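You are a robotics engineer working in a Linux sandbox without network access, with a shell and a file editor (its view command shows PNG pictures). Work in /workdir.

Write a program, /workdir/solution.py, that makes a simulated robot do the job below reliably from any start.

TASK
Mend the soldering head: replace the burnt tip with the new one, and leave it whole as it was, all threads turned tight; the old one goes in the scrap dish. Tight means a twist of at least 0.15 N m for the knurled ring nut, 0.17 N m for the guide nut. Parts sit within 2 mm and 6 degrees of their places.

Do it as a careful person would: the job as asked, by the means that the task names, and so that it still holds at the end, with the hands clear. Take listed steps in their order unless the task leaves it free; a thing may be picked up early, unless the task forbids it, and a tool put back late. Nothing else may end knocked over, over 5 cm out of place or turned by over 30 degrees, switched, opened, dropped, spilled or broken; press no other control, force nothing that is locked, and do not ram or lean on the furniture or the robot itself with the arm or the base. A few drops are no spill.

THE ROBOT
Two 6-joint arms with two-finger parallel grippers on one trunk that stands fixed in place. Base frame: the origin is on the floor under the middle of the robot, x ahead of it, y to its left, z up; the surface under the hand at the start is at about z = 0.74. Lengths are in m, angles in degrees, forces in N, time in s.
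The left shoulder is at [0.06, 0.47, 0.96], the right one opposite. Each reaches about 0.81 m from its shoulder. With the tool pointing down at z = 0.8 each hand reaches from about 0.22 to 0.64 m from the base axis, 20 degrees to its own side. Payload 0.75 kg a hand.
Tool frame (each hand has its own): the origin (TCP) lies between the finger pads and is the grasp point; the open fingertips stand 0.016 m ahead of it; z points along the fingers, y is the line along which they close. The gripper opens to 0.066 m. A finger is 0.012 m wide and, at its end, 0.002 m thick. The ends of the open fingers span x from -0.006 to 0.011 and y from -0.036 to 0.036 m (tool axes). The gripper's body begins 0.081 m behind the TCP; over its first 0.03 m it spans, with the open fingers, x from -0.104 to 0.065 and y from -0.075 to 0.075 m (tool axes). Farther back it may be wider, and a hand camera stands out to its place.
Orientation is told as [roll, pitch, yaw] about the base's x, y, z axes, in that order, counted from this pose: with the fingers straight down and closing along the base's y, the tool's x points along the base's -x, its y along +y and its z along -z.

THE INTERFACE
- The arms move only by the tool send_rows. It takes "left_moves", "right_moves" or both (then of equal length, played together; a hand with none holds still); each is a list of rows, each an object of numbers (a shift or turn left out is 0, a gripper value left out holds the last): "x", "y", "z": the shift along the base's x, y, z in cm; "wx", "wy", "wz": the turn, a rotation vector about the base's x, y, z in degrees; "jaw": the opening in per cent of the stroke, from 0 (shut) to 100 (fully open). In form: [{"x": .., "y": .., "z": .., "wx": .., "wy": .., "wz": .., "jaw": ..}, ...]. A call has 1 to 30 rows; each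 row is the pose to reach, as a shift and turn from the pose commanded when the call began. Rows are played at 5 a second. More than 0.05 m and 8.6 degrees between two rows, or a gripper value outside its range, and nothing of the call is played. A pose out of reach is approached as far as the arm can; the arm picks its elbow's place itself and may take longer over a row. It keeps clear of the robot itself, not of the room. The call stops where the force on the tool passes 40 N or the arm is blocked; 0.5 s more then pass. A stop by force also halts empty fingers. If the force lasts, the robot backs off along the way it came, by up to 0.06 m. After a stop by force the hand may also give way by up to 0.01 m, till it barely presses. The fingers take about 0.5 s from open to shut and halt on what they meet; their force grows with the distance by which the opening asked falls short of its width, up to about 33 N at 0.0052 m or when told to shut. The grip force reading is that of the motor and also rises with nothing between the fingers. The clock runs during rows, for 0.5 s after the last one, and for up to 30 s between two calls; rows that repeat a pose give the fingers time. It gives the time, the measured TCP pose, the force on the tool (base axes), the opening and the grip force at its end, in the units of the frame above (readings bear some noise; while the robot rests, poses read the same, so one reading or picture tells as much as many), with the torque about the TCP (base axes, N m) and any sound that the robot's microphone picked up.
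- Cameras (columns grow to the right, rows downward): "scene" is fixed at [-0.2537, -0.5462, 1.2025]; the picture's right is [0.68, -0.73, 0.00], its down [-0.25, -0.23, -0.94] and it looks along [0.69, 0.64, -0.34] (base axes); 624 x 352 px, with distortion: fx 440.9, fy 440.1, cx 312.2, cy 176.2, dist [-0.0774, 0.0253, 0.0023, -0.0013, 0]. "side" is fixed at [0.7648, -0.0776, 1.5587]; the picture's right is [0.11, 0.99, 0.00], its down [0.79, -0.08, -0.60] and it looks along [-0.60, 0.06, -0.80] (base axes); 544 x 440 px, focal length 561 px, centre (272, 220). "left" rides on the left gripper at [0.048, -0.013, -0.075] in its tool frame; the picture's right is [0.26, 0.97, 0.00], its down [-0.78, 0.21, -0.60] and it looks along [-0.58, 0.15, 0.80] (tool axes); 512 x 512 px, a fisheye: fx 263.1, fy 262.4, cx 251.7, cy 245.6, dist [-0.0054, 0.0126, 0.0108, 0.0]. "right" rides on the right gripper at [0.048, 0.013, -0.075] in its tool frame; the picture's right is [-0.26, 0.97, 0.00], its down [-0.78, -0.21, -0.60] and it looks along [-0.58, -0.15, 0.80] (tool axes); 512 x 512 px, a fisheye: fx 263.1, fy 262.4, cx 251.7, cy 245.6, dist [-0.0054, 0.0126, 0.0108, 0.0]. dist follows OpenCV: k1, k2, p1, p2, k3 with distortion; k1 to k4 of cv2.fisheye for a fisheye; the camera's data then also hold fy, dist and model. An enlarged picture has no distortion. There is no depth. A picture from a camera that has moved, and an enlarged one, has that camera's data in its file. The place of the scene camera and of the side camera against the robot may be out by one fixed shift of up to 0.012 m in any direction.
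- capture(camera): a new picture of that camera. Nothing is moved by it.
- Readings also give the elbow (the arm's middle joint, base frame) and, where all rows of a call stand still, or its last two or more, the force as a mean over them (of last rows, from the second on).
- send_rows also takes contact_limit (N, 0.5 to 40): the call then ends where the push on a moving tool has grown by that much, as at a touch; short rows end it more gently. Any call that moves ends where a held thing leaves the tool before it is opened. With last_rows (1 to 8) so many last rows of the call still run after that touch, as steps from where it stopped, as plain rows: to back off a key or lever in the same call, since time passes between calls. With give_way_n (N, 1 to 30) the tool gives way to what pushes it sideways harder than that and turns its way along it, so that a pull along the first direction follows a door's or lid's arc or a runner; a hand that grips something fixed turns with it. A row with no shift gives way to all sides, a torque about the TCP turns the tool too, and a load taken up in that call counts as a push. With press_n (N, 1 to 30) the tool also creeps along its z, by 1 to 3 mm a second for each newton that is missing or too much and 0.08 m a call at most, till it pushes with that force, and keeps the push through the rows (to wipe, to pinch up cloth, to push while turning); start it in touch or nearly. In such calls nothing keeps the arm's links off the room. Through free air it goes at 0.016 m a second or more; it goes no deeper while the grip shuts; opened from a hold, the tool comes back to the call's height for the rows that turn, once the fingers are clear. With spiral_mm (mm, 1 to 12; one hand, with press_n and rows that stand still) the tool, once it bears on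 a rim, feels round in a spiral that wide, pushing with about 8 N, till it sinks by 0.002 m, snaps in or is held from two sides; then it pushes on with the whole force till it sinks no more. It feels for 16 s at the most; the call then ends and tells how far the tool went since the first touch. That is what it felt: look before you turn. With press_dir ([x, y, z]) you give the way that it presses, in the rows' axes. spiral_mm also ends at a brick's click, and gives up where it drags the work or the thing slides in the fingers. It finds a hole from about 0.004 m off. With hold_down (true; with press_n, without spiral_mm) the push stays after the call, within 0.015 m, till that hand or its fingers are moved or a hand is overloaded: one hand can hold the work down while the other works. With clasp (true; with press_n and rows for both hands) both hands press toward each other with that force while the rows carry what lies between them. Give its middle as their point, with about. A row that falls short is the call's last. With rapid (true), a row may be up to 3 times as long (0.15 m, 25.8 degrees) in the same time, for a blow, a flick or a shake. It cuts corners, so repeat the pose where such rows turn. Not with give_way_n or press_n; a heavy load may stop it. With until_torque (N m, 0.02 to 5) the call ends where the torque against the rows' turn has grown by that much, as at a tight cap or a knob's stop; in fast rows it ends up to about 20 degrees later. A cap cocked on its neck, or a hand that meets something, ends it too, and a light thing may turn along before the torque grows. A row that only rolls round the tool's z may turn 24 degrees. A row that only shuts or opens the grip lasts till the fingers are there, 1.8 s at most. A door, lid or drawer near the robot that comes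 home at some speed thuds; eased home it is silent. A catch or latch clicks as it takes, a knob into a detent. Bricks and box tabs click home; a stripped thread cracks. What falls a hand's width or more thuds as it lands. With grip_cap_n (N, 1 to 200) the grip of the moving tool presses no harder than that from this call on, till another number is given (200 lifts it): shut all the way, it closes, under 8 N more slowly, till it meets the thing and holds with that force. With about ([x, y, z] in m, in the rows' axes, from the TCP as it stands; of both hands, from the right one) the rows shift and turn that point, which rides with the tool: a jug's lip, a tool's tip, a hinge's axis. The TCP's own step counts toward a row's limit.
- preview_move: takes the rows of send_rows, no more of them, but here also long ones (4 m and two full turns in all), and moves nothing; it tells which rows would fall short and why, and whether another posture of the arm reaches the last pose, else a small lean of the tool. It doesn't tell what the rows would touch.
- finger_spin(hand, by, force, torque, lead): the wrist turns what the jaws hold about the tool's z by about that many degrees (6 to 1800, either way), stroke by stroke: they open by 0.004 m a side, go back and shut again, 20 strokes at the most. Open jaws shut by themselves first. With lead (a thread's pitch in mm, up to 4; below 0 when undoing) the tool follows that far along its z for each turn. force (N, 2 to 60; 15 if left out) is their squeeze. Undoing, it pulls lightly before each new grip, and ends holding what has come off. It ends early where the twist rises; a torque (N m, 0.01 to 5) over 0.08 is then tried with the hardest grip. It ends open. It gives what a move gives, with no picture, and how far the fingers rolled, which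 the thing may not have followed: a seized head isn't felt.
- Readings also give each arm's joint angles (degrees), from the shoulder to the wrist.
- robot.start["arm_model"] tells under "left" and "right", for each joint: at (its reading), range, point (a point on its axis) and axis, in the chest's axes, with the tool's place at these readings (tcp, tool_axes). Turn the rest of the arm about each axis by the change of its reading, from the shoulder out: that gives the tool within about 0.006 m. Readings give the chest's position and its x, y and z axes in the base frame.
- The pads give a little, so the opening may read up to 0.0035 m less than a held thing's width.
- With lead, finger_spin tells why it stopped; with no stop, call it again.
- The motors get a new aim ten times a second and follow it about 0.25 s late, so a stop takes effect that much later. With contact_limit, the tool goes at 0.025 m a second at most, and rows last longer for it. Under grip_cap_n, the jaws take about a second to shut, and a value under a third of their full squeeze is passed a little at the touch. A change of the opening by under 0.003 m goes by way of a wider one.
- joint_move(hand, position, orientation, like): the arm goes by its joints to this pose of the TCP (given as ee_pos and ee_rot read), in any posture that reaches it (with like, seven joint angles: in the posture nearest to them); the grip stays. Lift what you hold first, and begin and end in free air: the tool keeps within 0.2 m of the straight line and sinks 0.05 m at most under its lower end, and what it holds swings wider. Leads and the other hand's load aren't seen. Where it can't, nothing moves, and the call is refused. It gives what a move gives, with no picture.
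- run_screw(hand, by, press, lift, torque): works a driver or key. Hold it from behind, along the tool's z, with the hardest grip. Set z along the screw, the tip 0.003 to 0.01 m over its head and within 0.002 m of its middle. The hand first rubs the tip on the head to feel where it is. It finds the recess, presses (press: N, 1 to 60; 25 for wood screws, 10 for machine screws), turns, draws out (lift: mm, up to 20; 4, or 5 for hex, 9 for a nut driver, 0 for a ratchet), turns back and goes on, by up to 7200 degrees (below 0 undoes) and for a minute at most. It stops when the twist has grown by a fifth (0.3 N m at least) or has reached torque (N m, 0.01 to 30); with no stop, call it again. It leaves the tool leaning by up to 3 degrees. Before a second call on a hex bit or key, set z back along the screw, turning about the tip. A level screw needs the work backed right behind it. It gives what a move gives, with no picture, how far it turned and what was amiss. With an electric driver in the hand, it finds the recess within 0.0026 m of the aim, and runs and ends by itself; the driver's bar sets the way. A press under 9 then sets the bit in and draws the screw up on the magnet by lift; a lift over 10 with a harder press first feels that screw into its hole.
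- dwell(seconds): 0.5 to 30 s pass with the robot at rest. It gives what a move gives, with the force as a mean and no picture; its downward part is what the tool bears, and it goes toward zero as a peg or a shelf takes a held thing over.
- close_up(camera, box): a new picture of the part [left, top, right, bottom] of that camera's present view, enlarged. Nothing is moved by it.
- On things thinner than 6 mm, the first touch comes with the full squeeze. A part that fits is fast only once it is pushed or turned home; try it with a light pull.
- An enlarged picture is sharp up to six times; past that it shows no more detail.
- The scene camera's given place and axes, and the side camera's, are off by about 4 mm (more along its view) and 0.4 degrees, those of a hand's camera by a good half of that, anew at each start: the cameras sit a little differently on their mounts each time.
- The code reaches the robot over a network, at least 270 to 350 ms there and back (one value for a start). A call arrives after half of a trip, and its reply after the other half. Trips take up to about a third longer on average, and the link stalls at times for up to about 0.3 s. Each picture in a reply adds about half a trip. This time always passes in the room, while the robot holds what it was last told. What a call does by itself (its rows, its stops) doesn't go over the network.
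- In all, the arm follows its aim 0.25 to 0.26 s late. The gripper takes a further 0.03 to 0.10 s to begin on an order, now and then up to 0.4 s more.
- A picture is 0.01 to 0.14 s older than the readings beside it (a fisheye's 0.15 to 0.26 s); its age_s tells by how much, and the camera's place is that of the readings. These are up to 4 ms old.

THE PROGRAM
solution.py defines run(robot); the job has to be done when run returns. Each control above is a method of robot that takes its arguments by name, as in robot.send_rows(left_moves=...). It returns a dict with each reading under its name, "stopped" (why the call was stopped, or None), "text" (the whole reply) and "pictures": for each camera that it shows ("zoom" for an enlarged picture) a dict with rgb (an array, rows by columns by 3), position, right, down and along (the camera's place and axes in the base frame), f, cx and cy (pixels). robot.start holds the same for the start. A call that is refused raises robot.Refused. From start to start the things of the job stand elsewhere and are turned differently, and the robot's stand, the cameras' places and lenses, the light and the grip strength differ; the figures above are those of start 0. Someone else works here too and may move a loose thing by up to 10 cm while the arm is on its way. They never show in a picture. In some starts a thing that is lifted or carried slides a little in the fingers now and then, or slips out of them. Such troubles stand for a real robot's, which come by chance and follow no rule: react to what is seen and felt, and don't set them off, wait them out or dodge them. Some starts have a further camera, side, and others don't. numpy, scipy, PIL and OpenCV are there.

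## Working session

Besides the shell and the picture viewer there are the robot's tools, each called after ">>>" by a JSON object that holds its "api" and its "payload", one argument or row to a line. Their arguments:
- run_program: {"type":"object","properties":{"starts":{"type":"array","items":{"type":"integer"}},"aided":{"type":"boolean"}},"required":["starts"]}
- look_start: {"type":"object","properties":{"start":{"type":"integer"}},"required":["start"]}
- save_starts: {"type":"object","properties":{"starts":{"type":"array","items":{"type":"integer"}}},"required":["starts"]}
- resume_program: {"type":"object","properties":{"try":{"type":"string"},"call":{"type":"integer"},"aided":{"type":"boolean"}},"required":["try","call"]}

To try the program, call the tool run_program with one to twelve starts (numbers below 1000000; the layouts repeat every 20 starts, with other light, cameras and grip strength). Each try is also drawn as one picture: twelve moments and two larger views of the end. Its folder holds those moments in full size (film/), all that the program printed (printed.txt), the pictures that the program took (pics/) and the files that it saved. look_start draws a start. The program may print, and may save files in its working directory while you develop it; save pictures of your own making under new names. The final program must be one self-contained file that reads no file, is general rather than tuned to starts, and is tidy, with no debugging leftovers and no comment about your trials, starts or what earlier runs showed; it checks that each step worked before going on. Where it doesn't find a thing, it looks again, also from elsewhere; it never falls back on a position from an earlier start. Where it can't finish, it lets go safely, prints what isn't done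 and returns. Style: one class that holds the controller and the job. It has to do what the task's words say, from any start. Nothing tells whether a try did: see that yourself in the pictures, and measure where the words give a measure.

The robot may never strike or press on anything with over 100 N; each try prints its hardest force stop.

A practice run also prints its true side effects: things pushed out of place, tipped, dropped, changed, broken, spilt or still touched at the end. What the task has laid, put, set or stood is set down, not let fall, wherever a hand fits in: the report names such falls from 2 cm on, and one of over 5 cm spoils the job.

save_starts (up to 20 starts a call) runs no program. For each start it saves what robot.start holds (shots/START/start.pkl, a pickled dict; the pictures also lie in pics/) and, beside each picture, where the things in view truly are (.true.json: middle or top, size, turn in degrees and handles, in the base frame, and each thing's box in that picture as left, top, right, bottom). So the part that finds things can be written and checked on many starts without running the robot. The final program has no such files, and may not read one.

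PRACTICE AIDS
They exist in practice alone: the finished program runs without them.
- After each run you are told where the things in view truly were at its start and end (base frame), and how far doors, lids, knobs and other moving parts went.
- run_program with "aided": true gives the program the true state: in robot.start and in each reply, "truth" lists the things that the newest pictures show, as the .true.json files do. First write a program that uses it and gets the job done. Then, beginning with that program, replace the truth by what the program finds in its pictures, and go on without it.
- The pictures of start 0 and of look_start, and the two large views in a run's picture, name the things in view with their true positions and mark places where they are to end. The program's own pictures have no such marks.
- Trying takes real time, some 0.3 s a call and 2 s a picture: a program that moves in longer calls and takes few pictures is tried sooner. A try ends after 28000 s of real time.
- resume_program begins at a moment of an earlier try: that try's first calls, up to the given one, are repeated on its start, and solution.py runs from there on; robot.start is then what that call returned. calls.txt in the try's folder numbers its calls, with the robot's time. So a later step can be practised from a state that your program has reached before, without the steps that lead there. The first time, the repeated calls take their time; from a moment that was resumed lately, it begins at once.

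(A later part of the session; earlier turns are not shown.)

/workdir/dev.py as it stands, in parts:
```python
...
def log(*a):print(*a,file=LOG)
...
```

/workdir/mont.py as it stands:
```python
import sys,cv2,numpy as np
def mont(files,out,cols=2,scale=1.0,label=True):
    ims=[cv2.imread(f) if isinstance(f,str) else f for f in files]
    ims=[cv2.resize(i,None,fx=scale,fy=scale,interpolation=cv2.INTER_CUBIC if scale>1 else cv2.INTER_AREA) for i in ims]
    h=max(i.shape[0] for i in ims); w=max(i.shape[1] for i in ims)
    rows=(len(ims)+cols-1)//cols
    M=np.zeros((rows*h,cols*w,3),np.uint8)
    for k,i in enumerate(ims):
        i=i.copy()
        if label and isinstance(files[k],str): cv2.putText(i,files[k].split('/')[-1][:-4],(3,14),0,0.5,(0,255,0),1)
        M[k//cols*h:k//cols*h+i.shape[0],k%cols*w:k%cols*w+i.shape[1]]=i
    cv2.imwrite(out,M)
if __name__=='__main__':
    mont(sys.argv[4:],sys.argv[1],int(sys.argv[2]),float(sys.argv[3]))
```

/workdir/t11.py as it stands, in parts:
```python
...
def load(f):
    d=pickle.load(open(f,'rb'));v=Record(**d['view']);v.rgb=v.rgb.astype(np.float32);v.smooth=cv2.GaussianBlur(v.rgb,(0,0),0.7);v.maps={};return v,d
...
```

View /workdir/runs/030_start4/film.png

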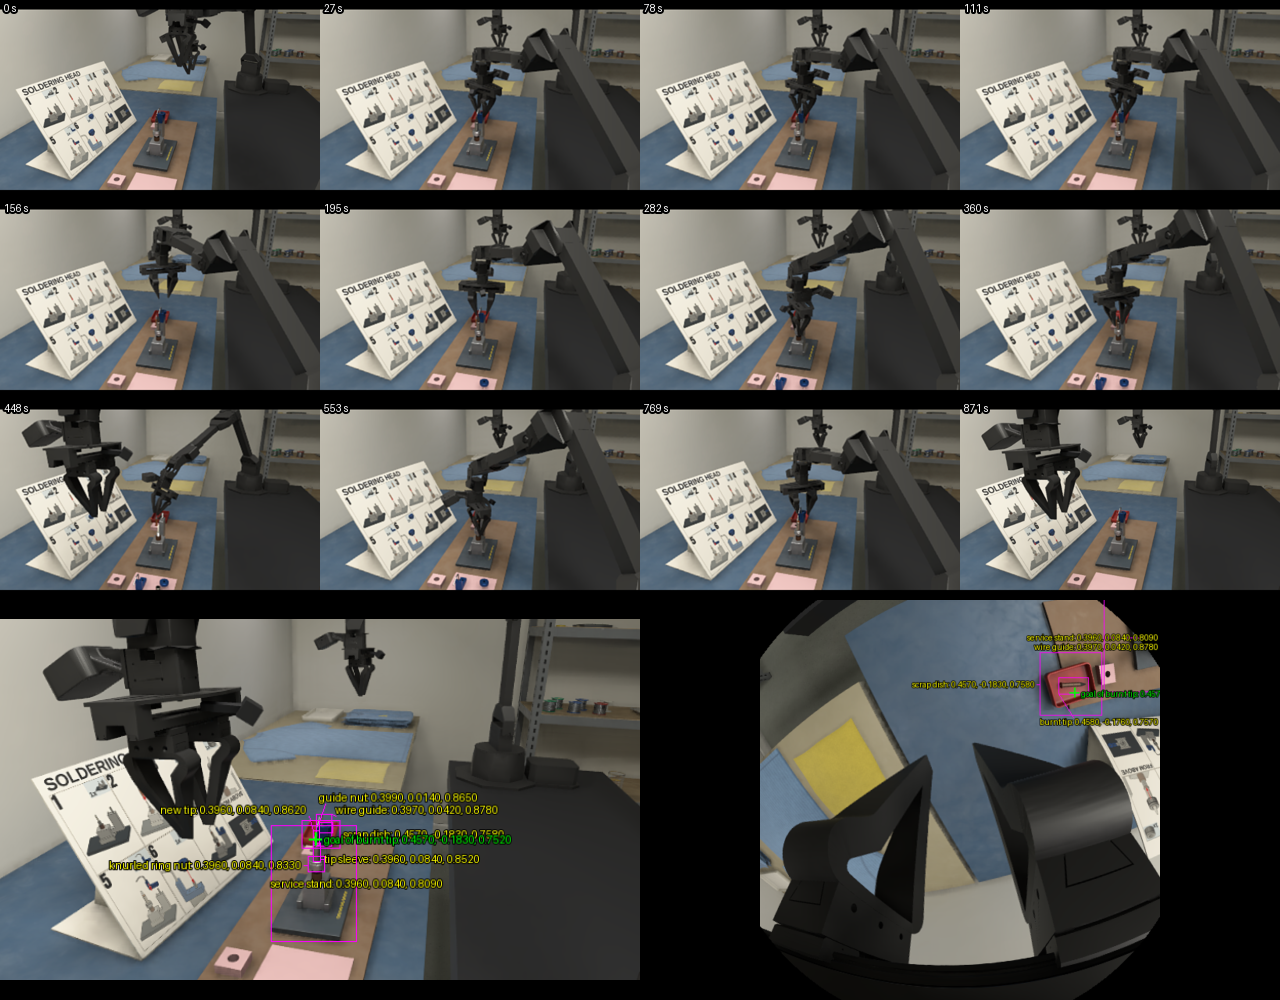

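```bash
cd /workdir && cat > lg.sh <<'E'
#!/bin/bash
# lg.sh run start from to : log without the kit observations
awk -v a="$3" -v b="$4" '/^=====/{k=$2} k>=a&&k<=b' runs/$1_start$2/log.txt | grep -v "obs .w board      ok" | grep -v "obs .w stand      ok" | grep -v "^PLAN.*xx" | cut -c1-${W:-200} | sed 's/  */ /g'
E
chmod +x lg.sh; ./lg.sh 030 4 7 12 | grep -v sweep
```

```text
===== 7 fit the new tip
PLAN new tip ('right', 'lean 25') 0.0s
 218 obs rz new tip ok ag 0.81 n 76 sur 0.3 [-0.14 -0.02 -0.08 0.03 -0.09 -0. ] 0.1s [ 49.91 -180.12 778. ] z [-0.03 -0.06] yaw 45.0 TRUE[218] [ 50. -180. 778.] yaw -90.0 tilt 0
 219 settle 1.2 calls 1 [ 0.28 -0.1 -6.28 0.06 0.04 -0.17] -> [-0.87 0.2 -0.51 0.09 0.21 0.05]
 220 settle 0.6 calls 0 [ 0.16 0.25 -0.81 0.13 -0.06 -0.27] -> [ 0.16 0.25 -0.81 0.13 -0.06 -0.27]
 221 gap r tcp [ 49.59 -180.98 793.41] z [17.18 17.01] hd 45.3 gap 7.5 F [-1.3 -0.6 -0.2] M [ 0.09 -0.06 0.03] q [45. 37. 93. -1. 25. -7.]
 222 glide r tcp [ 48.68 -180.88 803.32] z [17.04 16.89] hd 45.3 gap 7.5 F [ 2.5 2.1 -2.3] M [ 0.05 0.04 -0.02] q [45. 36. 93. -1. 26. -7.]
 miss [ 0.94 -0.07 2.1 ]
 223 glide r tcp [ 48.57 -181.71 812.42] z [17.04 16.64] hd 45.2 gap 7.5 F [ 1.3 0.4 -1.7] M [-0.02 0.08 -0.04] q [45. 35. 92. -2. 28. -6.]
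 miss [1.04 0.8 3.02]
 228 obs rz new tip ok ag 0.78 n 139 sur 1.4 [ 0.32 -0.49 0.6 -0.32 -0.87 0.1 ] 0.1s [ -5.53 -5.64 895.62] z [-0.5 -0.4] yaw 62.3 TRUE[228] [ -5. -6. 895.] yaw -73.0 tilt 0
 231 settle 0.45 calls 3 [ 0.51 0.66 -4.22 -0.41 0.5 0.03] -> [-0.14 -0.34 0.02 -0.16 -0.03 -0.01]
 232 glide r tcp [ -5.5 -5.26 894.54] z [10.72 20.56] hd 62.4 gap 7.5 F [-4.3 -4.4 -2.6] M [ 0.25 -0.14 0.03] q [ 59. 50. 46. 0. 60. -10.]
 miss [ 0.28 -0.26 0.83]
 233 glide r tcp [ -4.76 -4.8 877.74] z [10.78 20.74] hd 62.4 gap 7.5 F [-3.4 -5.8 1.9] M [ 0.12 -0.06 0. ] q [ 59. 51. 48. 0. 57. -10.]
 miss [-0.47 -0.75 -2.28]
 234 gap r tcp [ -4.76 -4.9 877.64] z [10.78 20.74] hd 62.4 gap 23.5 F [-0.2 -0.3 0.6] M [-0.04 0.03 0.03] q [ 59. 51. 48. 0. 57. -11.]
 235 glide r tcp [ -4.94 -6.22 905.14] z [10.6 20. ] hd 62.2 gap 23.5 F [ 0.1 0.4 -1.9] M [ 0.15 -0.04 -0.03] q [ 59. 50. 43. -0. 63. -10.]
 miss [0.2 1.45 7.55]
 237 obs rz new tip ok ag 0.81 n 132 sur 1.1 [ 0.37 -0.03 0.16 -0.12 -0.59 -0. ] 0.1s [ -4.73 -4.68 862.38] z [-0.32 -0.39] yaw 62.4 TRUE[237] [ -4. -5. 862.] yaw -73.0 tilt 0
MARK 8 238 t 478.8 wall 02:22:47
===== 8 fit the sleeve and the ring nut
PLAN sleeve ('left', 'lean 0') 0.0s
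 244 obs lw stand NO ag 0.00 n 0 sur 0.0 [-0. -0. 0. 0. 0. 0.] 0.0s
 245 obs lz sleeve ok ag 0.80 n 242 sur 1.7 [ 0.28 -0.35 0.45 0.17 0.01 0.01] 0.1s [-55.77 192.97 769.18] z [0.29 0.04] yaw -29.9 TRUE[245] [-55. 192. 769.] yaw -72.0 tilt 0
 246 settle 1.2 calls 1 [ 0.92 -0.24 -4.38 0.24 0.02 0.09] -> [ 0.78 -0.12 0.88 0.13 -0.17 0.08]
 249 settle 0.6 calls 2 [-2.15 0.54 -1.2 0.23 0.45 0.08] -> [-0.58 0. 0.03 -0.18 0.11 0.07]
 250 gap l tcp [-51.73 191.09 790. ] z [ 0.1 -0. ] hd -29.7 gap 11.0 F [ 1.6 -0.8 -0.1] M [0.06 0.15 0.02] q [ 33. 19. 123. 3. 37. 5.]
 251 glide l tcp [-50.99 190.95 801.28] z [0.15 0.07] hd -29.7 gap 11.0 F [ 2.5 -2. -1.6] M [0.04 0.14 0.01] q [ 33. 17. 123. 3. 39. 5.]
 miss [-0.75 0.12 0.73]
 252 glide l tcp [-51.86 190.79 811.83] z [0.29 0.08] hd -29.6 gap 11.0 F [ 2. -1.2 -1.3] M [0.01 0.15 0.03] q [ 33. 15. 123. 3. 40. 5.]
 miss [0.1 0.29 0.17]
 257 obs lz sleeve ok ag 0.74 n 252 sur 1.1 [ 0.24 0.07 0.77 -0.37 0.37 -0.06] 0.1s [ -5.66 -4.7 929.34] z [ 0.49 -0.21] yaw -57.8 TRUE[257] [ -4. -5. 928.] yaw -99.0 tilt 0
 260 settle 1.0 calls 3 [ 1.08 -0.6 -6.34 -0.21 -0.49 0.16] -> [ 0.57 -0.01 1.34 0.03 -0.23 -0.04]
 261 glide l tcp [ -3.27 -7.39 930.7 ] z [ 0.52 -0.01] hd -57.3 gap 11.0 F [-5.2 6.5 -2.3] M [-0.11 -0.13 -0.03] q [48. 33. 67. 2. 78. -7.]
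 miss [ 0.85 -1.2 1.41]
 262 glide l tcp [ -2.89 -8.61 916.28] z [ 0.5 -0.02] hd -57.4 gap 11.0 F [ 0.4 -0.5 -0.8] M [ 0.03 -0.01 -0.02] q [48. 34. 68. 3. 76. -7.]
 miss [0.47 0.02 0.83]
 263 glide l tcp [ -2.39 -8.65 872.8 ] z [ 0.71 -0.14] hd -57.6 gap 11.0 F [-1.1 1.8 6.4] M [ 0.18 0.05 -0.02] q [48. 36. 73. 2. 69. -7.]
 miss [-0.06 0.07 -2.19]
 264 gap l tcp [ -1.05 -9.91 872.14] z [ 1.12 -0.59] hd -57.6 gap 26.0 F [-0.5 1.3 -0.4] M [-0.16 -0.1 -0.01] q [48. 36. 73. 2. 68. -7.]
 265 glide l tcp [ -1.53 -9.57 902.25] z [ 0.82 -0.18] hd -57.4 gap 26.0 F [ 3. -3.4 -0.2] M [0.11 0.1 0. ] q [48. 34. 70. 2. 74. -7.]
 miss [ 0.53 -0.4 4.89]
 267 obs lz sleeve ok ag 0.72 n 178 sur 0.7 [ 0.04 0.2 0.96 0.01 0.11 -0. ] 0.1s [ -4.55 -5.56 852.94] z [ 0.03 -0.08] yaw -57.7 TRUE[267] [ -4. -6. 852.] yaw -99.0 tilt 0
MARK 9 268 t 526.5 wall 02:24:13
===== 9 tighten the ring nut
PLAN turn ring nut left lean 0.0 hd -150
 273 obs lz ring nut ok ag 0.53 n 430 sur 1.1 [-0.27 0.11 0.1 -0.09 -0.07 -0. ] 0.1s [ -4.78 -5.1 837.49] z [0. 0.] yaw 2.3 TRUE[273] [ -4. -5. 837.] yaw 87.0 tilt 0
 273 settle 1.2 calls 0 [-0.7 0.54 -1.97 -0.23 -0.18 -0. ] -> [-0.7 0.54 -1.97 -0.23 -0.18 -0. ]
 274 settle 0.6 calls 0 [-0.03 0.26 -0.61 0.06 -0.07 -0.02] -> [-0.03 0.26 -0.61 0.06 -0.07 -0.02]
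 275 gap l tcp [ -4.48 -4.92 843.94] z [-0.04 0.08] hd 32.3 gap 24.8 F [-2.3 2.8 0.8] M [-0.13 -0.11 -0.01] q [48. 38. 76. 3. 65. 82.]
 276 twist 0.050 roll -96.8 aim -97.5
 282 obs lz ring nut ok ag 0.58 n 437 sur 1.2 [-0.15 0.03 -0.28 -0.16 -0.24 0.02] 0.1s [ -4.87 -4.95 836.08] z [0. 0.] yaw 2.3 TRUE[282] [ -4. -5. 836.] yaw 95.0 tilt 0
 282 settle 0.7 calls 0 [-0.14 0.5 0.07 0. 0.05 0.35] -> [-0.14 0.5 0.07 0. 0.05 0.35]
 287 obs lz ring nut ok ag 0.59 n 436 sur 1.5 [-0.04 -0.04 0.03 -0.24 -0.38 0. ] 0.1s [ -4.79 -4.84 834.89] z [0. 0.] yaw 2.3 TRUE[287] [ -4. -5. 835.] yaw -76.0 tilt 0
 287 settle 0.7 calls 0 [0.23 0.6 0.21 0. 0.04 0.45] -> [0.23 0.6 0.21 0. 0.04 0.45]
 292 obs lz ring nut ok ag 0.58 n 439 sur 1.4 [-0.06 -0.05 0.2 -0.22 -0.34 -0.01] 0.1s [ -4.82 -4.77 833.89] z [0. 0.] yaw 2.2 TRUE[292] [ -4. -5. 834.] yaw 109.0 tilt 0
 292 settle 0.7 calls 0 [ 0.25 0.54 0.17 -0.04 0.04 0.21] -> [ 0.25 0.54 0.17 -0.04 0.04 0.21]
 293 gap l tcp [ -4.96 -4.82 843.31] z [-0.05 0.09] hd 32.1 gap 24.0 F [ 0.4 -0.9 1. ] M [ 0.24 0.05 -0.05] q [48. 38. 76. 3. 65. 82.]
 294 twist 0.030 roll -96.9 aim -97.5
 296 gap l tcp [ -5.47 -5.22 843. ] z [-0.13 0.03] hd 32.1 gap 24.0 F [-0.5 0.3 -0.1] M [ 0.06 0.14 -0.01] q [48. 38. 76. 3. 65. 82.]
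 297 twist 0.110 roll -96.5 aim -97.5
 299 gap l tcp [ -4.85 -4.72 842.92] z [-0.08 0.16] hd 32.6 gap 24.3 F [-2.3 2.1 0.5] M [-0.03 0.05 0.11] q [48. 38. 76. 3. 65. 83.]
 STOP 300 send_rows stopped in row 4 (left hand): the torque grew by the amount asked; the commanded pose is now the measured one
 304 obs lz ring nut ok ag 0.59 n 442 sur 0.6 [-0.06 -0.03 0.31 -0.12 -0.1 0.01] 0.1s [ -4.86 -4.66 833.19] z [0. 0.] yaw 2.3 TRUE[304] [ -4. -5. 833.] yaw 86.0 tilt 0
 305 settle 0.7 calls 1 [ 0.38 -0.37 0.9 -0.43 0.06 -1.37] -> [ 0.44 0.45 1.21 -0.04 0.1 -0. ]
 306 gap l tcp [ -5.58 -4.8 842.29] z [-0.18 0.1 ] hd 32.3 gap 24.8 F [-1.3 1.4 -0.4] M [ 0.13 -0.1 0.03] q [48. 38. 76. 3. 65. 82.]
 307 twist 0.310 roll 80.6 aim 78.5
 308 twist 0.190 roll 75.8 aim 74.5
 309 twist 0.130 roll 71.3 aim 70.5
 310 twist 0.010 roll 66.7 aim 66.5
 311 twist 0.240 roll 64.4 aim 62.5
 312 twist 0.439 roll 61.3 aim 58.5
 313 twist 0.600 roll 58.1 aim 54.5
MARK 10 315 t 638.8 wall 02:26:59
===== 10 fit the wire guide
PLAN wire guide ('left', 'lean 0') 0.0s
 321 obs lz wire guide ok ag 0.75 n 620 sur 0.4 [ 0.02 0.1 -0.02 0.06 0.03 -0.02] 0.1s [ 1.17 149.74 767.98] z [-0.18 -0.24] yaw -0.1 TRUE[321] [ 2. 177. 781.] yaw -90.0 tilt 0
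 322 settle 1.2 calls 1 [-1.95 2.21 -5.49 0.4 0.3 0.11] -> [ 0.44 -0.11 -0.63 0.09 -0.09 -0.01]
 323 settle 0.6 calls 0 [ 0.01 -0.44 0.94 0.05 0.07 -0.14] -> [ 0.01 -0.44 0.94 0.05 0.07 -0.14]
 324 gap l tcp [ 0.98 166.3 770.33] z [0.15 0.29] hd -89.9 gap 17.5 F [-1. 0.7 -0.1] M [-0.03 -0.08 0. ] q [ 31. 29. 109. 2. 40. -56.]
 325 glide l tcp [ 1.38 166.32 782.1 ] z [0.09 0.34] hd -89.9 gap 17.5 F [ 1.7 -1.1 -1.1] M [-0.03 -0.01 0.02] q [ 31. 27. 109. 2. 42. -56.]
 miss [-0.39 -0.03 0.23]
 326 glide l tcp [ 0.94 166.37 791.03] z [0.11 0.28] hd -89.8 gap 17.5 F [ 2.6 -2.2 -2.1] M [0.07 0.12 0. ] q [ 31. 26. 109. 2. 43. -56.]
 miss [ 0.05 -0.07 1.3 ]
 331 obs lz wire guide ok ag 0.69 n 664 sur 0.9 [-0.21 0.24 0.5 0.02 0.18 0.33] 0.1s [ -2.3 -74.82 891.31] z [ 0.52 -0.51] yaw 2.6 TRUE[331] [ -3. -47. 904.] yaw -88.0 tilt 1
 334 settle 0.45 calls 3 [ 0.91 -0.44 -0.32 -0.51 -0.53 -0.16] -> [ 0.44 0.02 -1.08 -0.44 -0.23 -0.04]
 335 glide l tcp [ -2.19 -58.64 882.9 ] z [0.11 0.1 ] hd -87.5 gap 17.5 F [ 4.5 -6.2 1.1] M [ 0.07 0.13 -0.01] q [ 52. 45. 55. 3. 79. -34.]
 miss [ 0.01 -0.04 -0.94]
 336 glide l tcp [ -2.41 -58.95 869.19] z [0.2 0.1] hd -87.6 gap 17.5 F [ 4. -4.7 0.3] M [ 0.17 0.07 -0.01] q [ 52. 45. 56. 3. 77. -34.]
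 miss [ 0.2 0.27 -1.23]
 337 glide l tcp [ -2.91 -58.45 867.58] z [0.09 0.09] hd -87.7 gap 17.5 F [-3. 3. 0.3] M [ 0.02 -0.05 0.02] q [ 52. 45. 57. 3. 76. -34.]
 miss [ 0.72 -0.22 -2.12]
 338 gap l tcp [ -2.91 -58.65 867.68] z [0.09 0.09] hd -87.7 gap 32.5 F [-2.6 1.8 -0.2] M [ 0.04 -0.02 0. ] q [ 52. 45. 57. 3. 76. -34.]
 339 glide l tcp [ -3.26 -57.61 898.25] z [-0.1 0.41] hd -87.8 gap 32.5 F [ 3.1 -3.3 -0.2] M [0.1 0.13 0.02] q [ 52. 44. 53. 3. 82. -34.]
 miss [ 0.39 -1.09 4.43]
 341 obs lz wire guide ok ag 0.64 n 611 sur 1.5 [-0.48 -0.15 0.55 0.25 0.09 -0.12] 0.1s [ -1.63 -75.21 865.56] z [ 0.09 -0.2 ] yaw 2.5 TRUE[341] [ -3. -48. 878.] yaw -88.0 tilt 0
MARK 11 342 t 684.1 wall 02:28:04
===== 11 fit the guide nut
PLAN guide nut ('left', 'lean 0') 0.0s
 347 obs lz guide nut ok ag 0.73 n 443 sur 1.1 [-0.25 -0.01 0.65 -0.11 0.14 -0.01] 0.1s [-60.13 144.07 758.2 ] z [ 0.26 -0.03] yaw -45.1 TRUE[347] [-60. 143. 758.] yaw 81.0 tilt 0
 348 settle 1.2 calls 1 [-1.11 1.36 -5.55 0.4 0.25 0.17] -> [-0.58 0.27 -1.08 0.04 0.1 -0.12]
 350 settle 0.6 calls 1 [-0.95 -0.28 -1.13 -0.04 0.17 0.05] -> [-0.57 0.08 -1.1 0.18 0.1 0.06]
 351 gap l tcp [-59.94 143.81 773.29] z [-0.24 -0.23] hd -45.2 gap 23.8 F [ 2.2 -0.7 -0.4] M [ 0.06 0.07 -0.04] q [ 39. 24. 118. 3. 36. -4.]
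 352 glide l tcp [-60.15 143.31 785.3 ] z [-0.21 -0.47] hd -45.5 gap 23.8 F [ 1.4 -1.6 -2.4] M [-0.05 -0.1 -0.04] q [ 39. 22. 118. 4. 38. -5.]
 miss [ 0.2 0.54 -0.02]
 353 glide l tcp [-60.12 144.75 794.72] z [-0.29 0.01] hd -45.2 gap 23.8 F [-0.5 1.1 -1.8] M [-0.06 -0.08 -0.07] q [ 39. 21. 118. 3. 40. -4.]
 miss [ 0.2 -0.98 0.57]
 358 obs lz guide nut ok ag 0.65 n 424 sur 1.0 [-0.29 -0.32 0.51 -0.62 0.09 0.16] 0.1s [ -0.21 -75.52 884.79] z [0.59 0.16] yaw -57.3 TRUE[358] [ 0. -76. 884.] yaw 69.0 tilt 0
 361 settle 0.45 calls 3 [-1.19 0.51 -3.79 0.16 -0.59 -0.22] -> [ 0.45 -0.24 -0.02 -0.1 0.07 0.18]
 362 glide l tcp [ -1.47 -75.56 886.54] z [ 0.51 -0.19] hd -57.9 gap 23.8 F [ 6.1 -9.1 3.6] M [0.1 0.3 0. ] q [53. 48. 48. 2. 82. -3.]
 miss [ 0.29 0.2 -1.76]
 363 gap l tcp [ -1.57 -75.46 886.54] z [ 0.51 -0.19] hd -57.9 gap 31.8 F [ 3.3 -4.4 -1. ] M [-0.01 -0.1 0. ] q [53. 48. 48. 2. 82. -3.]
 364 glide l tcp [ -2.71 -74.63 919.55] z [ 0.38 -0.15] hd -58.0 gap 31.8 F [-0.6 -1.2 0.4] M [ 0.07 -0.01 0.03] q [53. 47. 43. 3. 88. -3.]
 miss [ 1.17 -0.83 1.99]
 366 obs lz guide nut ok ag 0.63 n 436 sur 0.8 [-0.06 -0.08 1.24 0.11 0.43 -0.01] 0.1s [ -1.66 -74.83 872.08] z [ 0.12 -0.35] yaw -57.6 TRUE[366] [ -1. -75. 871.] yaw 68.0 tilt 0
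MARK 12 367 t 724.1 wall 02:29:01
===== 12 tighten the guide nut
PLAN turn guide nut left lean 0.0 hd 125
 372 obs lz guide nut ok ag 0.63 n 454 sur 1.8 [ 0.05 0.02 0.88 -0.35 0.05 0.01] 0.1s [ -1.44 -74.79 871.25] z [0.14 0.07] yaw -57.6 TRUE[372] [ -1. -75. 871.] yaw 68.0 tilt 0
 374 settle 1.2 calls 2 [ 0.57 -1.66 -1.61 -0.17 -0. -0.08] -> [-0.89 0.69 -1.67 0.33 0.35 -0.07]
 376 settle 0.6 calls 1 [ 0.26 -0.59 -2.79 0.01 -0.05 0.01] -> [-0.14 -0.05 0.32 0.09 0.01 -0.07]
 377 gap l tcp [ -1.48 -74.45 878.79] z [-0.05 -0.01] hd -52.7 gap 23.5 F [ 1.1 -1.5 -0.2] M [ 0.01 -0.02 0. ] q [53. 49. 48. 3. 81. 2.]
 378 twist 0.060 roll -67.8 aim -68.3
 383 obs lz guide nut ok ag 0.61 n 457 sur 1.0 [-0.05 -0.07 0.13 -0.21 0.31 -0.01] 0.1s [ -1.61 -74.87 870.18] z [0.28 0.02] yaw -57.8 TRUE[383] [ -1. -75. 870.] yaw -50.0 tilt 0
 383 settle 0.7 calls 0 [-0.36 -0.47 0.95 -0.04 0.02 0.26] -> [-0.36 -0.47 0.95 -0.04 0.02 0.26]
 387 obs lz guide nut ok ag 0.60 n 459 sur 0.9 [-0.07 0.02 0.5 0.03 0.25 -0. ] 0.1s [ -1.37 -74.78 869.34] z [ 0.33 -0.05] yaw -57.7 TRUE[387] [ -1. -75. 868.] yaw -104.0 tilt 0
 389 settle 0.7 calls 2 [ 0.22 -1.27 1.47 -0.26 -0.24 0.05] -> [-0.17 0.37 1.26 0.24 -0.06 -0.01]
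 393 obs lz guide nut ok ag 0.62 n 453 sur 0.6 [-0.05 0.07 -0.16 -0.05 0.13 -0. ] 0.1s [ -1.57 -74.83 868.12] z [ 0.37 -0.06] yaw -57.8 TRUE[393] [ -1. -76. 867.] yaw -152.0 tilt 0
 393 settle 0.7 calls 0 [-0.41 0.25 1.12 0.09 0.14 0.22] -> [-0.41 0.25 1.12 0.09 0.14 0.22]
 397 obs lz guide nut ok ag 0.62 n 450 sur 0.7 [-0.07 0.06 0.06 -0.16 0.12 0.01] 0.1s [ -1.47 -74.63 867.01] z [ 0.41 -0.06] yaw -57.9 TRUE[397] [ -1. -76. 866.] yaw 156.0 tilt 0
 397 settle 0.7 calls 0 [-0.48 0.49 -1.12 0.14 0.05 0.23] -> [-0.48 0.49 -1.12 0.14 0.05 0.23]
 400 obs lz guide nut ok ag 0.65 n 450 sur 0.7 [ 0.04 0.03 0.27 -0. 0.02 0.02] 0.1s [ -1.35 -74.66 866.94] z [ 0.42 -0.06] yaw -57.9 TRUE[400] [ -1. -76. 866.] yaw 89.0 tilt 0
 402 settle 0.7 calls 2 [-1.9 1.11 -2.84 0.43 0.41 0.08] -> [-0.08 -0.58 0.84 -0.15 -0.06 0.08]
 403 gap l tcp [ -1.41 -74.64 878.33] z [-0.08 0.01] hd -52.9 gap 23.0 F [ 3.3 -4.1 1. ] M [ 0.31 -0.01 -0.03] q [53. 49. 48. 3. 81. 2.]
 404 twist 0.041 roll -68.0 aim -68.4
 406 gap l tcp [ -1.23 -75.44 879.78] z [ 0.02 -0.28] hd -53.1 gap 22.7 F [-2. 2. 0.4] M [-0.07 0.1 0.03] q [53. 49. 48. 3. 81. 2.]
 407 twist 0.020 roll -67.9 aim -68.4
 409 gap l tcp [ -1.81 -74.65 878.91] z [ 0.04 -0.14] hd -53.2 gap 23.0 F [-5.2 6.5 0. ] M [-0.13 -0.3 0.01] q [53. 48. 48. 3. 81. 1.]
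 410 twist 0.040 roll -67.8 aim -68.4
 412 gap l tcp [ -0.84 -75.55 879.86] z [ 0.14 -0.44] hd -53.2 gap 23.2 F [ 4.3 -5. 3. ] M [0.16 0.04 0. ] q [53. 49. 48. 3. 81. 1.]
 413 twist 0.039 roll -67.9 aim -68.4
 415 gap l tcp [ -1.23 -75.34 880.49] z [ 0.02 -0.28] hd -53.0 gap 23.2 F [-4.1 4.7 0. ] M [ 0.07 -0.08 -0.03] q [53. 49. 48. 3. 81. 2.]
 416 twist 0.038 roll -68.1 aim -68.4
 418 gap l tcp [ -1.14 -75.34 880.96] z [-0.01 -0.42] hd -53.3 gap 23.5 F [ 4.4 -4.9 3.8] M [ 0.21 -0.05 -0.02] q [53. 48. 48. 3. 81. 1.]
 STOP 419 send_rows stopped in row 4 (left hand): the torque grew by the amount asked; the commanded pose is now the measured one
 423 obs lz guide nut ok ag 0.64 n 453 sur 0.4 [-0.01 0.03 0.04 -0.13 -0.01 0.01] 0.1s [ -1.36 -74.9 865.83] z [ 0.45 -0.05] yaw -57.9 TRUE[423] [ -2. -76. 865.] yaw 55.0 tilt 0
 424 settle 0.7 calls 1 [-0.86 -0.94 -3.51 -0.05 0.17 -0.27] -> [ 0.2 -0.51 1.9 -0.17 -0.2 -0.06]
 425 gap l tcp [ -1.68 -74.37 877.2 ] z [-0.19 0.16] hd -52.7 gap 22.7 F [-4.8 5.7 1. ] M [-0.3 0.02 0.03] q [53. 49. 48. 3. 82. 2.]
 426 twist 0.220 roll -1.0 aim -2.3
 427 twist 0.240 roll -4.6 aim -6.3
 428 twist 0.280 roll -8.3 aim -10.3
 429 twist 0.321 roll -12.1 aim -14.3
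```

```bash
cd /workdir && ./lg.sh 030 0 5 5; ./lg.sh 030 6 5 5; ./lg.sh 030 3 5 5 | grep -v sweep | head -12; ls runs/030_start0 | grep jpg | sed -n '55,75p' | tr '\n' ' '
```

```text
===== 5 take off the sleeve and the ring nut
PLAN sleeve ('left', 'lean 0') 0.0s
 144 sweep l tcp [ 0.79 -3.74 940.01] z [-0.05 0.11] hd -59.9 gap 33.9 F [ 2.5 -5.1 1.4] M [0.13 0.03 0. ] q [56. 36. 59. -1. 86. -7.]
 146 sweep l tcp [ 0.51 -2.8 897.18] z [-0.02 -0.01] hd -59.9 gap 25.9 F [-2.9 3.1 -1.1] M [-0.17 -0.05 -0.01] q [56. 38. 65. -1. 78. -7.]
 148 obs lz sleeve ok ag 0.73 n 189 sur 1.1 [-0.33 0.05 0.54 -0.16 -0.06 -0. ] 0.1s [ -0.74 -1.04 852.01] z [0. 0.] yaw -59.9 TRUE[148] [ -1. 0. 852.] yaw -90.0 tilt 0
 149 settle 1.2 calls 1 [ 0.71 -0.58 -6.27 0.11 0.01 -0.04] -> [ 0.28 -0.22 1.74 -0.23 -0.31 -0.01]
 150 settle 0.6 calls 0 [-0.04 -0.44 -0.54 -0.01 -0.08 -0.05] -> [-0.04 -0.44 -0.54 -0.01 -0.08 -0.05]
 151 gap l tcp [ 1.02 -3.98 873.36] z [ 0.15 -0.21] hd -59.8 gap 10.9 F [ 2.8 -3.5 1.5] M [ 0.11 0.15 -0.02] q [56. 39. 67. -1. 74. -7.]
 152 glide l tcp [ 1.27 -3.87 879.75] z [-0.09 0.23] hd -59.8 gap 10.9 F [ 3.1 -5.8 -1.2] M [0.14 0.04 0.01] q [56. 39. 66. -1. 76. -7.]
 miss [-0.22 -0.19 5.61]
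 153 glide l tcp [ 0.34 -2.4 939.58] z [-0.42 0.61] hd -60.0 gap 10.9 F [-1.2 0.6 -3.7] M [-0.11 -0.13 0. ] q [56. 36. 59. -1. 86. -7.]
 miss [ 0.76 -1.73 8.78]
 154 sweep l tcp [-56.44 191.71 972.46] z [ 0.2 -0.22] hd -45.2 gap 10.9 F [-0.3 -0.2 -2.4] M [-0.12 -0.14 0. ] q [ 46. -2. 110. -1. 73. -3.]
 156 sweep l tcp [-53.79 191.65 809.84] z [ 0.49 -0.57] hd -45.1 gap 10.9 F [-0.6 0.3 -2.2] M [-0.1 -0.1 0.02] q [ 45. 15. 124. -1. 41. -3.]
 157 obs lw stand NO ag 0.00 n 0 sur 0.0 [ 0. -0. -0. 0. 0. 0.] 0.0s
 158 obs lz sleeve ok ag 0.54 n 254 sur 1.1 [ 0.28 -0.15 0.39 -0.52 -1.81 0.02] 0.1s [-56.77 193.27 788.68] z [-1.15 1.97] yaw -45.1 TRUE[158] [-56. 193. 788.] yaw -77.0 tilt 3
 159 settle 2.0 calls 1 [-1.58 1.36 -6.7 1.98 1.13 0.15] -> [-0.01 -0.63 -0.34 0.14 -0.15 -0.01]
 160 glide l tcp [-53.67 190.42 792.25] z [-0.55 1.03] hd -44.9 gap 10.9 F [-0.6 -0.2 6.9] M [0.05 0.09 0.01] q [ 46. 19. 122. -1. 40. -2.]
 miss [-1.71 1.01 -3.8 ]
 161 glide l tcp [-53.56 190.33 792.25] z [-0.42 0.88] hd -44.7 gap 10.9 F [-4.3 3.2 5.8] M [-0.04 -0.06 -0.03] q [ 46. 19. 122. -1. 40. -2.]
 miss [-1.84 1.13 -4.81]
 162 gap l tcp [-53.76 190.73 791.35] z [-0.48 0.95] hd -44.7 gap 25.9 F [-2.9 2.9 2.4] M [-0.02 -0.03 -0.01] q [ 46. 19. 122. -1. 40. -2.]
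 163 glide l tcp [-54.4 190.83 826.59] z [-0.46 0.97] hd -44.9 gap 25.9 F [ 1.6 -1.9 -1. ] M [0.11 0.08 0.06] q [ 46. 14. 121. -1. 46. -2.]
 miss [ 0.64 -0.11 -0.24]
 164 obs lw stand NO ag 0.59 n 22 sur 0.8 [-0.23 0.04 -0.31 0.03 0.05 -0.01] 0.1s
 165 obs lz ring nut ok ag 0.76 n 409 sur 0.6 [-0.65 -0.2 -0.04 -0.24 -0.26 0.01] 0.1s [-56.61 192.9 758.99] z [-0.01 0.29] yaw -44.8 TRUE[165] [-57. 193. 759.] yaw 116.0 tilt 0
 166 obs lz sleeve ok ag 0.58 n 243 sur 3.7 [ 0.22 -0.03 2.06 -0.04 0.61 0. ] 0.1s [-56.15 192.6 769.24] z [ 0.32 -0.11] yaw -44.8 TRUE[166] [-56. 192. 771.] yaw -77.0 tilt 0
MARK 6 167 t 373.6 wall 02:20:38
===== 5 take off the sleeve and the ring nut
PLAN sleeve ('left', 'lean 0') 0.0s
 128 sweep l tcp [ -2.45 -7.5 940.73] z [ 0.14 -0.06] hd -43.9 gap 33.9 F [ 2.7 -3.1 0.8] M [ 0.14 0.1 -0.05] q [40. 18. 88. 1. 72. -4.]
 130 sweep l tcp [ -2.5 -6.63 894.9 ] z [ 0.03 -0.1 ] hd -43.8 gap 25.9 F [-2.8 1.7 -0.8] M [-0.08 -0.12 -0.04] q [40. 21. 93. 2. 64. -4.]
 132 obs lz sleeve ok ag 0.73 n 189 sur 1.1 [-0.28 -0.18 0.69 0.04 0.01 0. ] 0.1s [ -4.49 -5.18 852.01] z [0. 0.] yaw -43.9 TRUE[132] [ -4. -5. 852.] yaw -90.0 tilt 0
 132 settle 1.2 calls 0 [-0.26 -0.57 -3.91 0.1 -0.06 -0.07] -> [-0.26 -0.57 -3.91 0.1 -0.06 -0.07]
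 134 settle 0.6 calls 1 [-0.92 0.01 -0.65 -0.05 0.12 -0.03] -> [-0.31 -0.5 0.44 -0.12 0.05 -0.03]
 135 gap l tcp [ -2.42 -6.67 872.58] z [-0.02 0.19] hd -43.8 gap 11.2 F [1.1 0.3 0.1] M [-0.07 -0.11 -0.04] q [40. 23. 94. 1. 61. -4.]
 136 glide l tcp [ -2.08 -7. 882.93] z [-0.23 0.27] hd -44.0 gap 11.2 F [ 3. -3.1 -1.5] M [0.06 0.11 0.06] q [40. 23. 93. 1. 63. -4.]
 miss [-0.3 0.32 1.65]
 137 glide l tcp [ -1.79 -6.82 945.33] z [-0.09 0.27] hd -43.8 gap 11.2 F [ 4.3 -3. -1.2] M [-0.05 0. 0.05] q [40. 18. 87. 1. 73. -4.]
 miss [-0.62 0.13 2.24]
 138 sweep l tcp [-55.09 194.32 974.68] z [0.5 0.02] hd -14.8 gap 11.2 F [ 1.3 -0.4 -1.2] M [-0.03 0.02 0.01] q [ 16. -10. 118. 1. 70. 1.]
 140 sweep l tcp [-55.2 192.37 809.57] z [ 0.04 -0.02] hd -15.0 gap 11.2 F [-0.2 0.1 -1.7] M [-0.05 -0.11 0.01] q [ 17. 9. 133. 2. 36. 2.]
 142 obs lz sleeve ok ag 0.67 n 256 sur 1.5 [-0.65 0.26 0.58 -0.41 0.08 -0.15] 0.1s [-57.96 193.31 789.08] z [0.08 0.49] yaw -15.1 TRUE[142] [-58. 193. 789.] yaw -61.0 tilt 1
 143 settle 2.0 calls 1 [-0.01 0.85 -7.08 0.49 -0.07 0.11] -> [-0.08 -0.21 -0.98 0.07 0.07 -0.18]
 144 glide l tcp [-54.53 193.06 790.94] z [0.24 0.28] hd -15.0 gap 11.2 F [-4.3 1.1 13.2] M [ 0.07 0.29 -0.02] q [ 17. 13. 133. 1. 33. 2.]
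 miss [-0.58 0.15 -3.25]
 145 glide l tcp [-53.84 192.73 790.92] z [0.53 0.2 ] hd -15.0 gap 11.2 F [-8. 0.9 16. ] M [ 0. 0.07 -0.01] q [ 17. 13. 133. 1. 32. 2.]
 miss [-1.33 0.49 -4.22]
 146 gap l tcp [-51.86 191.97 789.66] z [1.01 0.06] hd -15.0 gap 26.2 F [ 0.3 -0.1 1.7] M [0.05 0.17 0.01] q [ 17. 13. 133. 1. 32. 2.]
 147 glide l tcp [-50.15 190.89 825.4 ] z [1.36 0.16] hd -14.6 gap 26.2 F [ 1.2 -0.2 -2.2] M [ 0.02 -0.06 0. ] q [ 17. 7. 132. 1. 39. 3.]
 miss [-1.77 1.06 -0.74]
 149 obs lz ring nut ok ag 0.77 n 393 sur 1.0 [-1.3 0.08 0.15 -0.06 0.43 -0. ] 0.1s [-57.63 193.8 759.01] z [ 0.36 -0.04] yaw -15.2 TRUE[149] [-57. 193. 759.] yaw 156.0 tilt 0
 150 obs lz sleeve ok ag 0.57 n 233 sur 3.6 [ 0.29 -0.09 1.95 -0.26 0.53 0. ] 0.1s [-57.01 193.67 769.25] z [0.59 0.05] yaw -15.2 TRUE[150] [-57. 193. 771.] yaw -60.0 tilt 0
MARK 6 151 t 364.0 wall 02:20:04
===== 5 take off the sleeve and the ring nut
PLAN sleeve ('left', 'lean 0') 0.0s
 146 obs lz sleeve ok ag 0.68 n 182 sur 1.1 [-0.16 0.04 0.67 0.05 0.05 -0. ] 0.1s [ -4.52 -3.93 852.02] z [0. 0.] yaw -46.5 TRUE[146] [ -4. -3. 852.] yaw -93.0 tilt 0
 146 settle 1.2 calls 0 [-0.43 0.23 -3.63 -0.08 -0.01 0.03] -> [-0.43 0.23 -3.63 -0.08 -0.01 0.03]
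 148 settle 0.6 calls 1 [ 0.53 -0.77 0.19 0.09 0.05 0.08] -> [-0.08 -0.03 0.11 0.24 0.19 0.08]
 149 gap l tcp [ -1.84 -7.36 872.86] z [ 0.34 -0.66] hd -46.3 gap 11.2 F [-1.3 0.3 0.1] M [0.08 0.09 0.02] q [ 39. 12. 113. 1. 54. -6.]
 150 glide l tcp [ -1.89 -6.8 882.82] z [ 0.28 -0.43] hd -46.3 gap 11.2 F [ 1.9 -1.4 -1.8] M [-0.01 0.04 0.02] q [ 39. 11. 112. 1. 56. -6.]
 miss [ 0.05 -0.6 2.04]
 151 glide l tcp [ -1.83 -6.96 945.81] z [-0.09 -0.51] hd -46.3 gap 11.2 F [ 1.2 -0.3 -2.2] M [0.01 0.02 0.03] q [ 39. 5. 106. 1. 67. -6.]
 miss [ 0.05 -0.42 2.06]
 156 obs lz sleeve ok ag 0.74 n 255 sur 1.1 [ 0.04 -0.46 0.52 0. 0.01 0.21] 0.1s [-57.79 193.32 789.54] z [-0.04 0.08] yaw -14.9 TRUE[156] [-57. 193. 789.] yaw -62.0 tilt 0
 157 settle 2.0 calls 1 [-0.21 0.71 -7.54 0.08 0.04 -0.12] -> [-0.89 -0.59 -0.26 0.04 -0.08 0.01]
d0165_lz.jpg d0166_lz.jpg d0171_rw.jpg d0173_rw.jpg d0174_rz.jpg d0181_rw.jpg d0183_rw.jpg d0184_rz.jpg d0192_rw.jpg d0194_rw.jpg d0195_rz.jpg d9000_lw.jpg 
```

```bash
cd /workdir && ls runs/030_start0/pics | sed -n '60,80p' | tr '\n' ' '; python mont.py v/a.png 3 0.8 runs/030_start0/d0148_lz.jpg runs/030_start0/d0158_lz.jpg runs/030_start0/d0166_lz.jpg runs/030_start4/d0173_lz.jpg runs/030_start6/d0142_lz.jpg runs/030_start0/d0174_rz.jpg
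```

```text
104_left.png 107_left.json 107_left.png 108_zoom.json 108_zoom.png 117_left.json 117_left.png 119_left.json 119_left.png 120_zoom.json 120_zoom.png 126_left.json 126_left.png 127_zoom.json 127_zoom.png 131_left.json 131_left.png 133_left.json 133_left.png 134_zoom.json 134_zoom.png 
```

View /workdir/v/a.png

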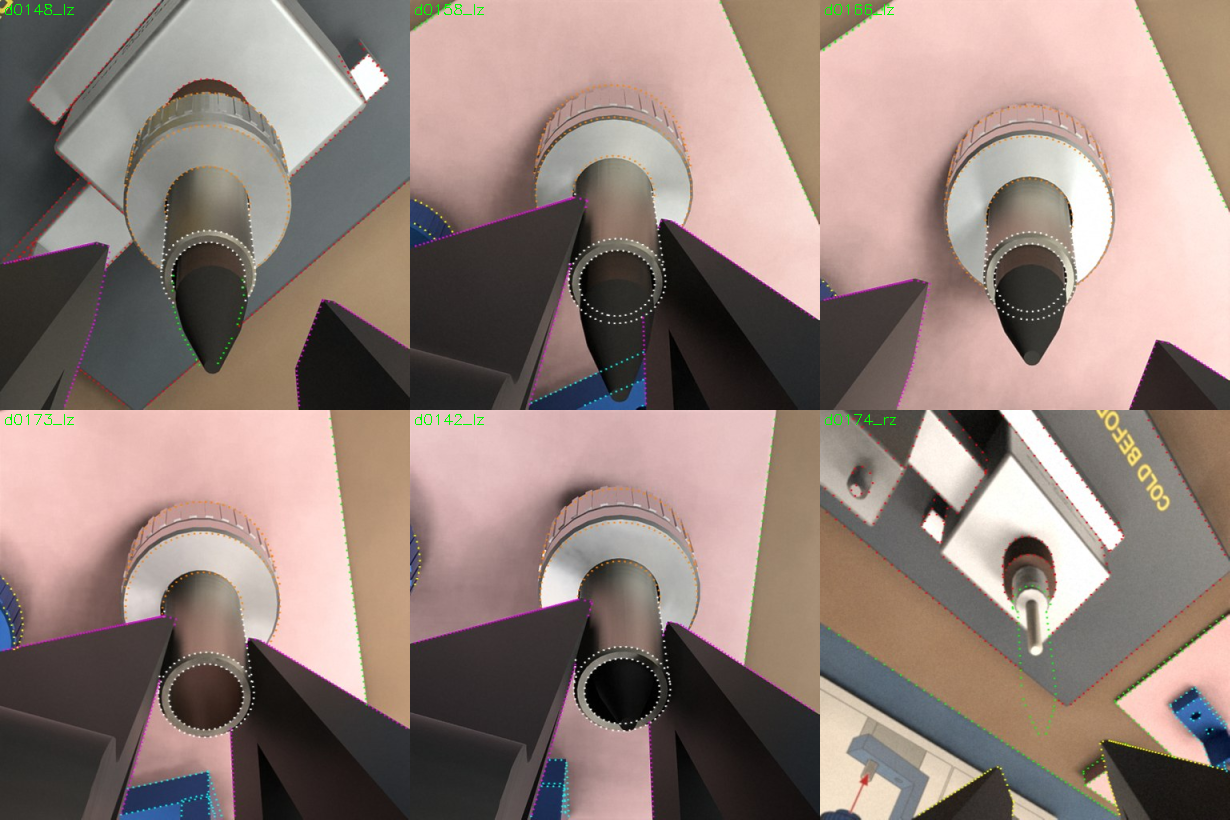

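```bash
cd /workdir && python - <<'E'
import pickle,glob
for st,lo,hi in((0,145,168),(6,130,152),(3,144,160)):
    for f in sorted(glob.glob(f'runs/030_start{st}/v0*.pkl')):
        n=int(f[-8:-4])
        if lo<=n<=hi:
            t=pickle.load(open(f,'rb'))['truth']
            print(st,n,*[(k[:9],t[k]['n'],t[k]['centre'],t[k]['yaw'],t[k]['tilt']) for k in('burnt tip','tip sleeve','knurled ring nut')])
E
ls v | tr '\n' ' '
```

```text
0 145 ('burnt tip', 147, [0.35, 0.04, 0.862], -90.0, 0) ('tip sleev', 147, [0.349, 0.04, 0.852], -90.0, 0) ('knurled r', 147, [0.349, 0.039, 0.837], 103.0, 0)
0 147 ('burnt tip', 148, [0.35, 0.04, 0.862], -90.0, 0) ('tip sleev', 148, [0.349, 0.04, 0.852], -90.0, 0) ('knurled r', 148, [0.349, 0.039, 0.837], 103.0, 0)
0 148 ('burnt tip', 155, [0.291, 0.234, 0.961], -77.0, 2) ('tip sleev', 155, [0.291, 0.234, 0.951], -77.0, 3) ('knurled r', 155, [0.292, 0.233, 0.932], 116.0, 3)
0 155 ('burnt tip', 157, [0.293, 0.233, 0.798], -77.0, 2) ('tip sleev', 157, [0.294, 0.233, 0.788], -77.0, 3) ('knurled r', 157, [0.294, 0.232, 0.769], 116.0, 3)
0 157 ('burnt tip', 158, [0.293, 0.233, 0.798], -77.0, 2) ('tip sleev', 158, [0.294, 0.233, 0.788], -77.0, 3) ('knurled r', 158, [0.294, 0.232, 0.769], 116.0, 3)
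0 158 ('burnt tip', 164, [0.294, 0.232, 0.781], -77.0, 0) ('tip sleev', 164, [0.294, 0.232, 0.771], -77.0, 0) ('knurled r', 164, [0.293, 0.233, 0.759], 116.0, 0)
0 164 ('burnt tip', 165, [0.294, 0.232, 0.781], -77.0, 0) ('tip sleev', 165, [0.294, 0.232, 0.771], -77.0, 0) ('knurled r', 165, [0.293, 0.233, 0.759], 116.0, 0)
0 165 ('burnt tip', 166, [0.294, 0.232, 0.781], -77.0, 0) ('tip sleev', 166, [0.294, 0.232, 0.771], -77.0, 0) ('knurled r', 166, [0.293, 0.233, 0.759], 116.0, 0)
0 166 ('burnt tip', 166, [0.294, 0.232, 0.781], -77.0, 0) ('tip sleev', 166, [0.294, 0.232, 0.771], -77.0, 0) ('knurled r', 166, [0.293, 0.233, 0.759], 116.0, 0)
6 131 ('burnt tip', 132, [0.396, 0.185, 0.862], -90.0, 0) ('tip sleev', 132, [0.396, 0.185, 0.852], -90.0, 0) ('knurled r', 132, [0.396, 0.186, 0.837], 127.0, 0)
6 132 ('burnt tip', 139, [0.342, 0.385, 0.95], -61.0, 3) ('tip sleev', 139, [0.342, 0.385, 0.953], -61.0, 1) ('knurled r', 139, [0.342, 0.385, 0.934], 156.0, 1)
6 139 ('burnt tip', 141, [0.342, 0.383, 0.786], -61.0, 3) ('tip sleev', 141, [0.342, 0.383, 0.789], -61.0, 1) ('knurled r', 141, [0.342, 0.383, 0.77], 156.0, 1)
6 141 ('burnt tip', 142, [0.342, 0.383, 0.786], -61.0, 3) ('tip sleev', 142, [0.342, 0.383, 0.789], -61.0, 1) ('knurled r', 142, [0.342, 0.383, 0.77], 156.0, 1)
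6 142 ('burnt tip', 148, [0.343, 0.383, 0.781], -60.0, 0) ('tip sleev', 148, [0.343, 0.383, 0.771], -60.0, 0) ('knurled r', 148, [0.343, 0.383, 0.759], 156.0, 0)
6 148 ('burnt tip', 149, [0.343, 0.383, 0.781], -60.0, 0) ('tip sleev', 149, [0.343, 0.383, 0.771], -60.0, 0) ('knurled r', 149, [0.343, 0.383, 0.759], 156.0, 0)
6 149 ('burnt tip', 150, [0.343, 0.383, 0.781], -60.0, 0) ('tip sleev', 150, [0.343, 0.383, 0.771], -60.0, 0) ('knurled r', 150, [0.343, 0.383, 0.759], 156.0, 0)
6 150 ('burnt tip', 150, [0.343, 0.383, 0.781], -60.0, 0) ('tip sleev', 150, [0.343, 0.383, 0.771], -60.0, 0) ('knurled r', 150, [0.343, 0.383, 0.759], 156.0, 0)
3 145 ('burnt tip', 146, [0.345, 0.237, 0.862], -93.0, 0) ('tip sleev', 146, [0.346, 0.237, 0.852], -93.0, 0) ('knurled r', 146, [0.346, 0.237, 0.837], 123.0, 0)
3 146 ('burnt tip', 153, [0.346, 0.237, 0.862], -93.0, 0) ('tip sleev', 153, [0.292, 0.434, 0.953], -62.0, 1) ('knurled r', 153, [0.293, 0.434, 0.934], 155.0, 1)
3 153 ('burnt tip', 155, [0.346, 0.237, 0.862], -93.0, 0) ('tip sleev', 155, [0.293, 0.433, 0.789], -62.0, 0) ('knurled r', 155, [0.293, 0.433, 0.77], 155.0, 0)
3 155 ('burnt tip', 156, [0.346, 0.237, 0.862], -93.0, 0) ('tip sleev', 156, [0.293, 0.433, 0.789], -62.0, 0) ('knurled r', 156, [0.293, 0.433, 0.77], 155.0, 0)
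3 156 ('burnt tip', 161, [0.346, 0.237, 0.862], -93.0, 0) ('tip sleev', 161, [0.293, 0.435, 0.769], -61.0, 0) ('knurled r', 161, [0.293, 0.435, 0.759], 155.0, 0)
006_start0.png 006_start2.png 006_start24.png a.png b b.png c.png 
```

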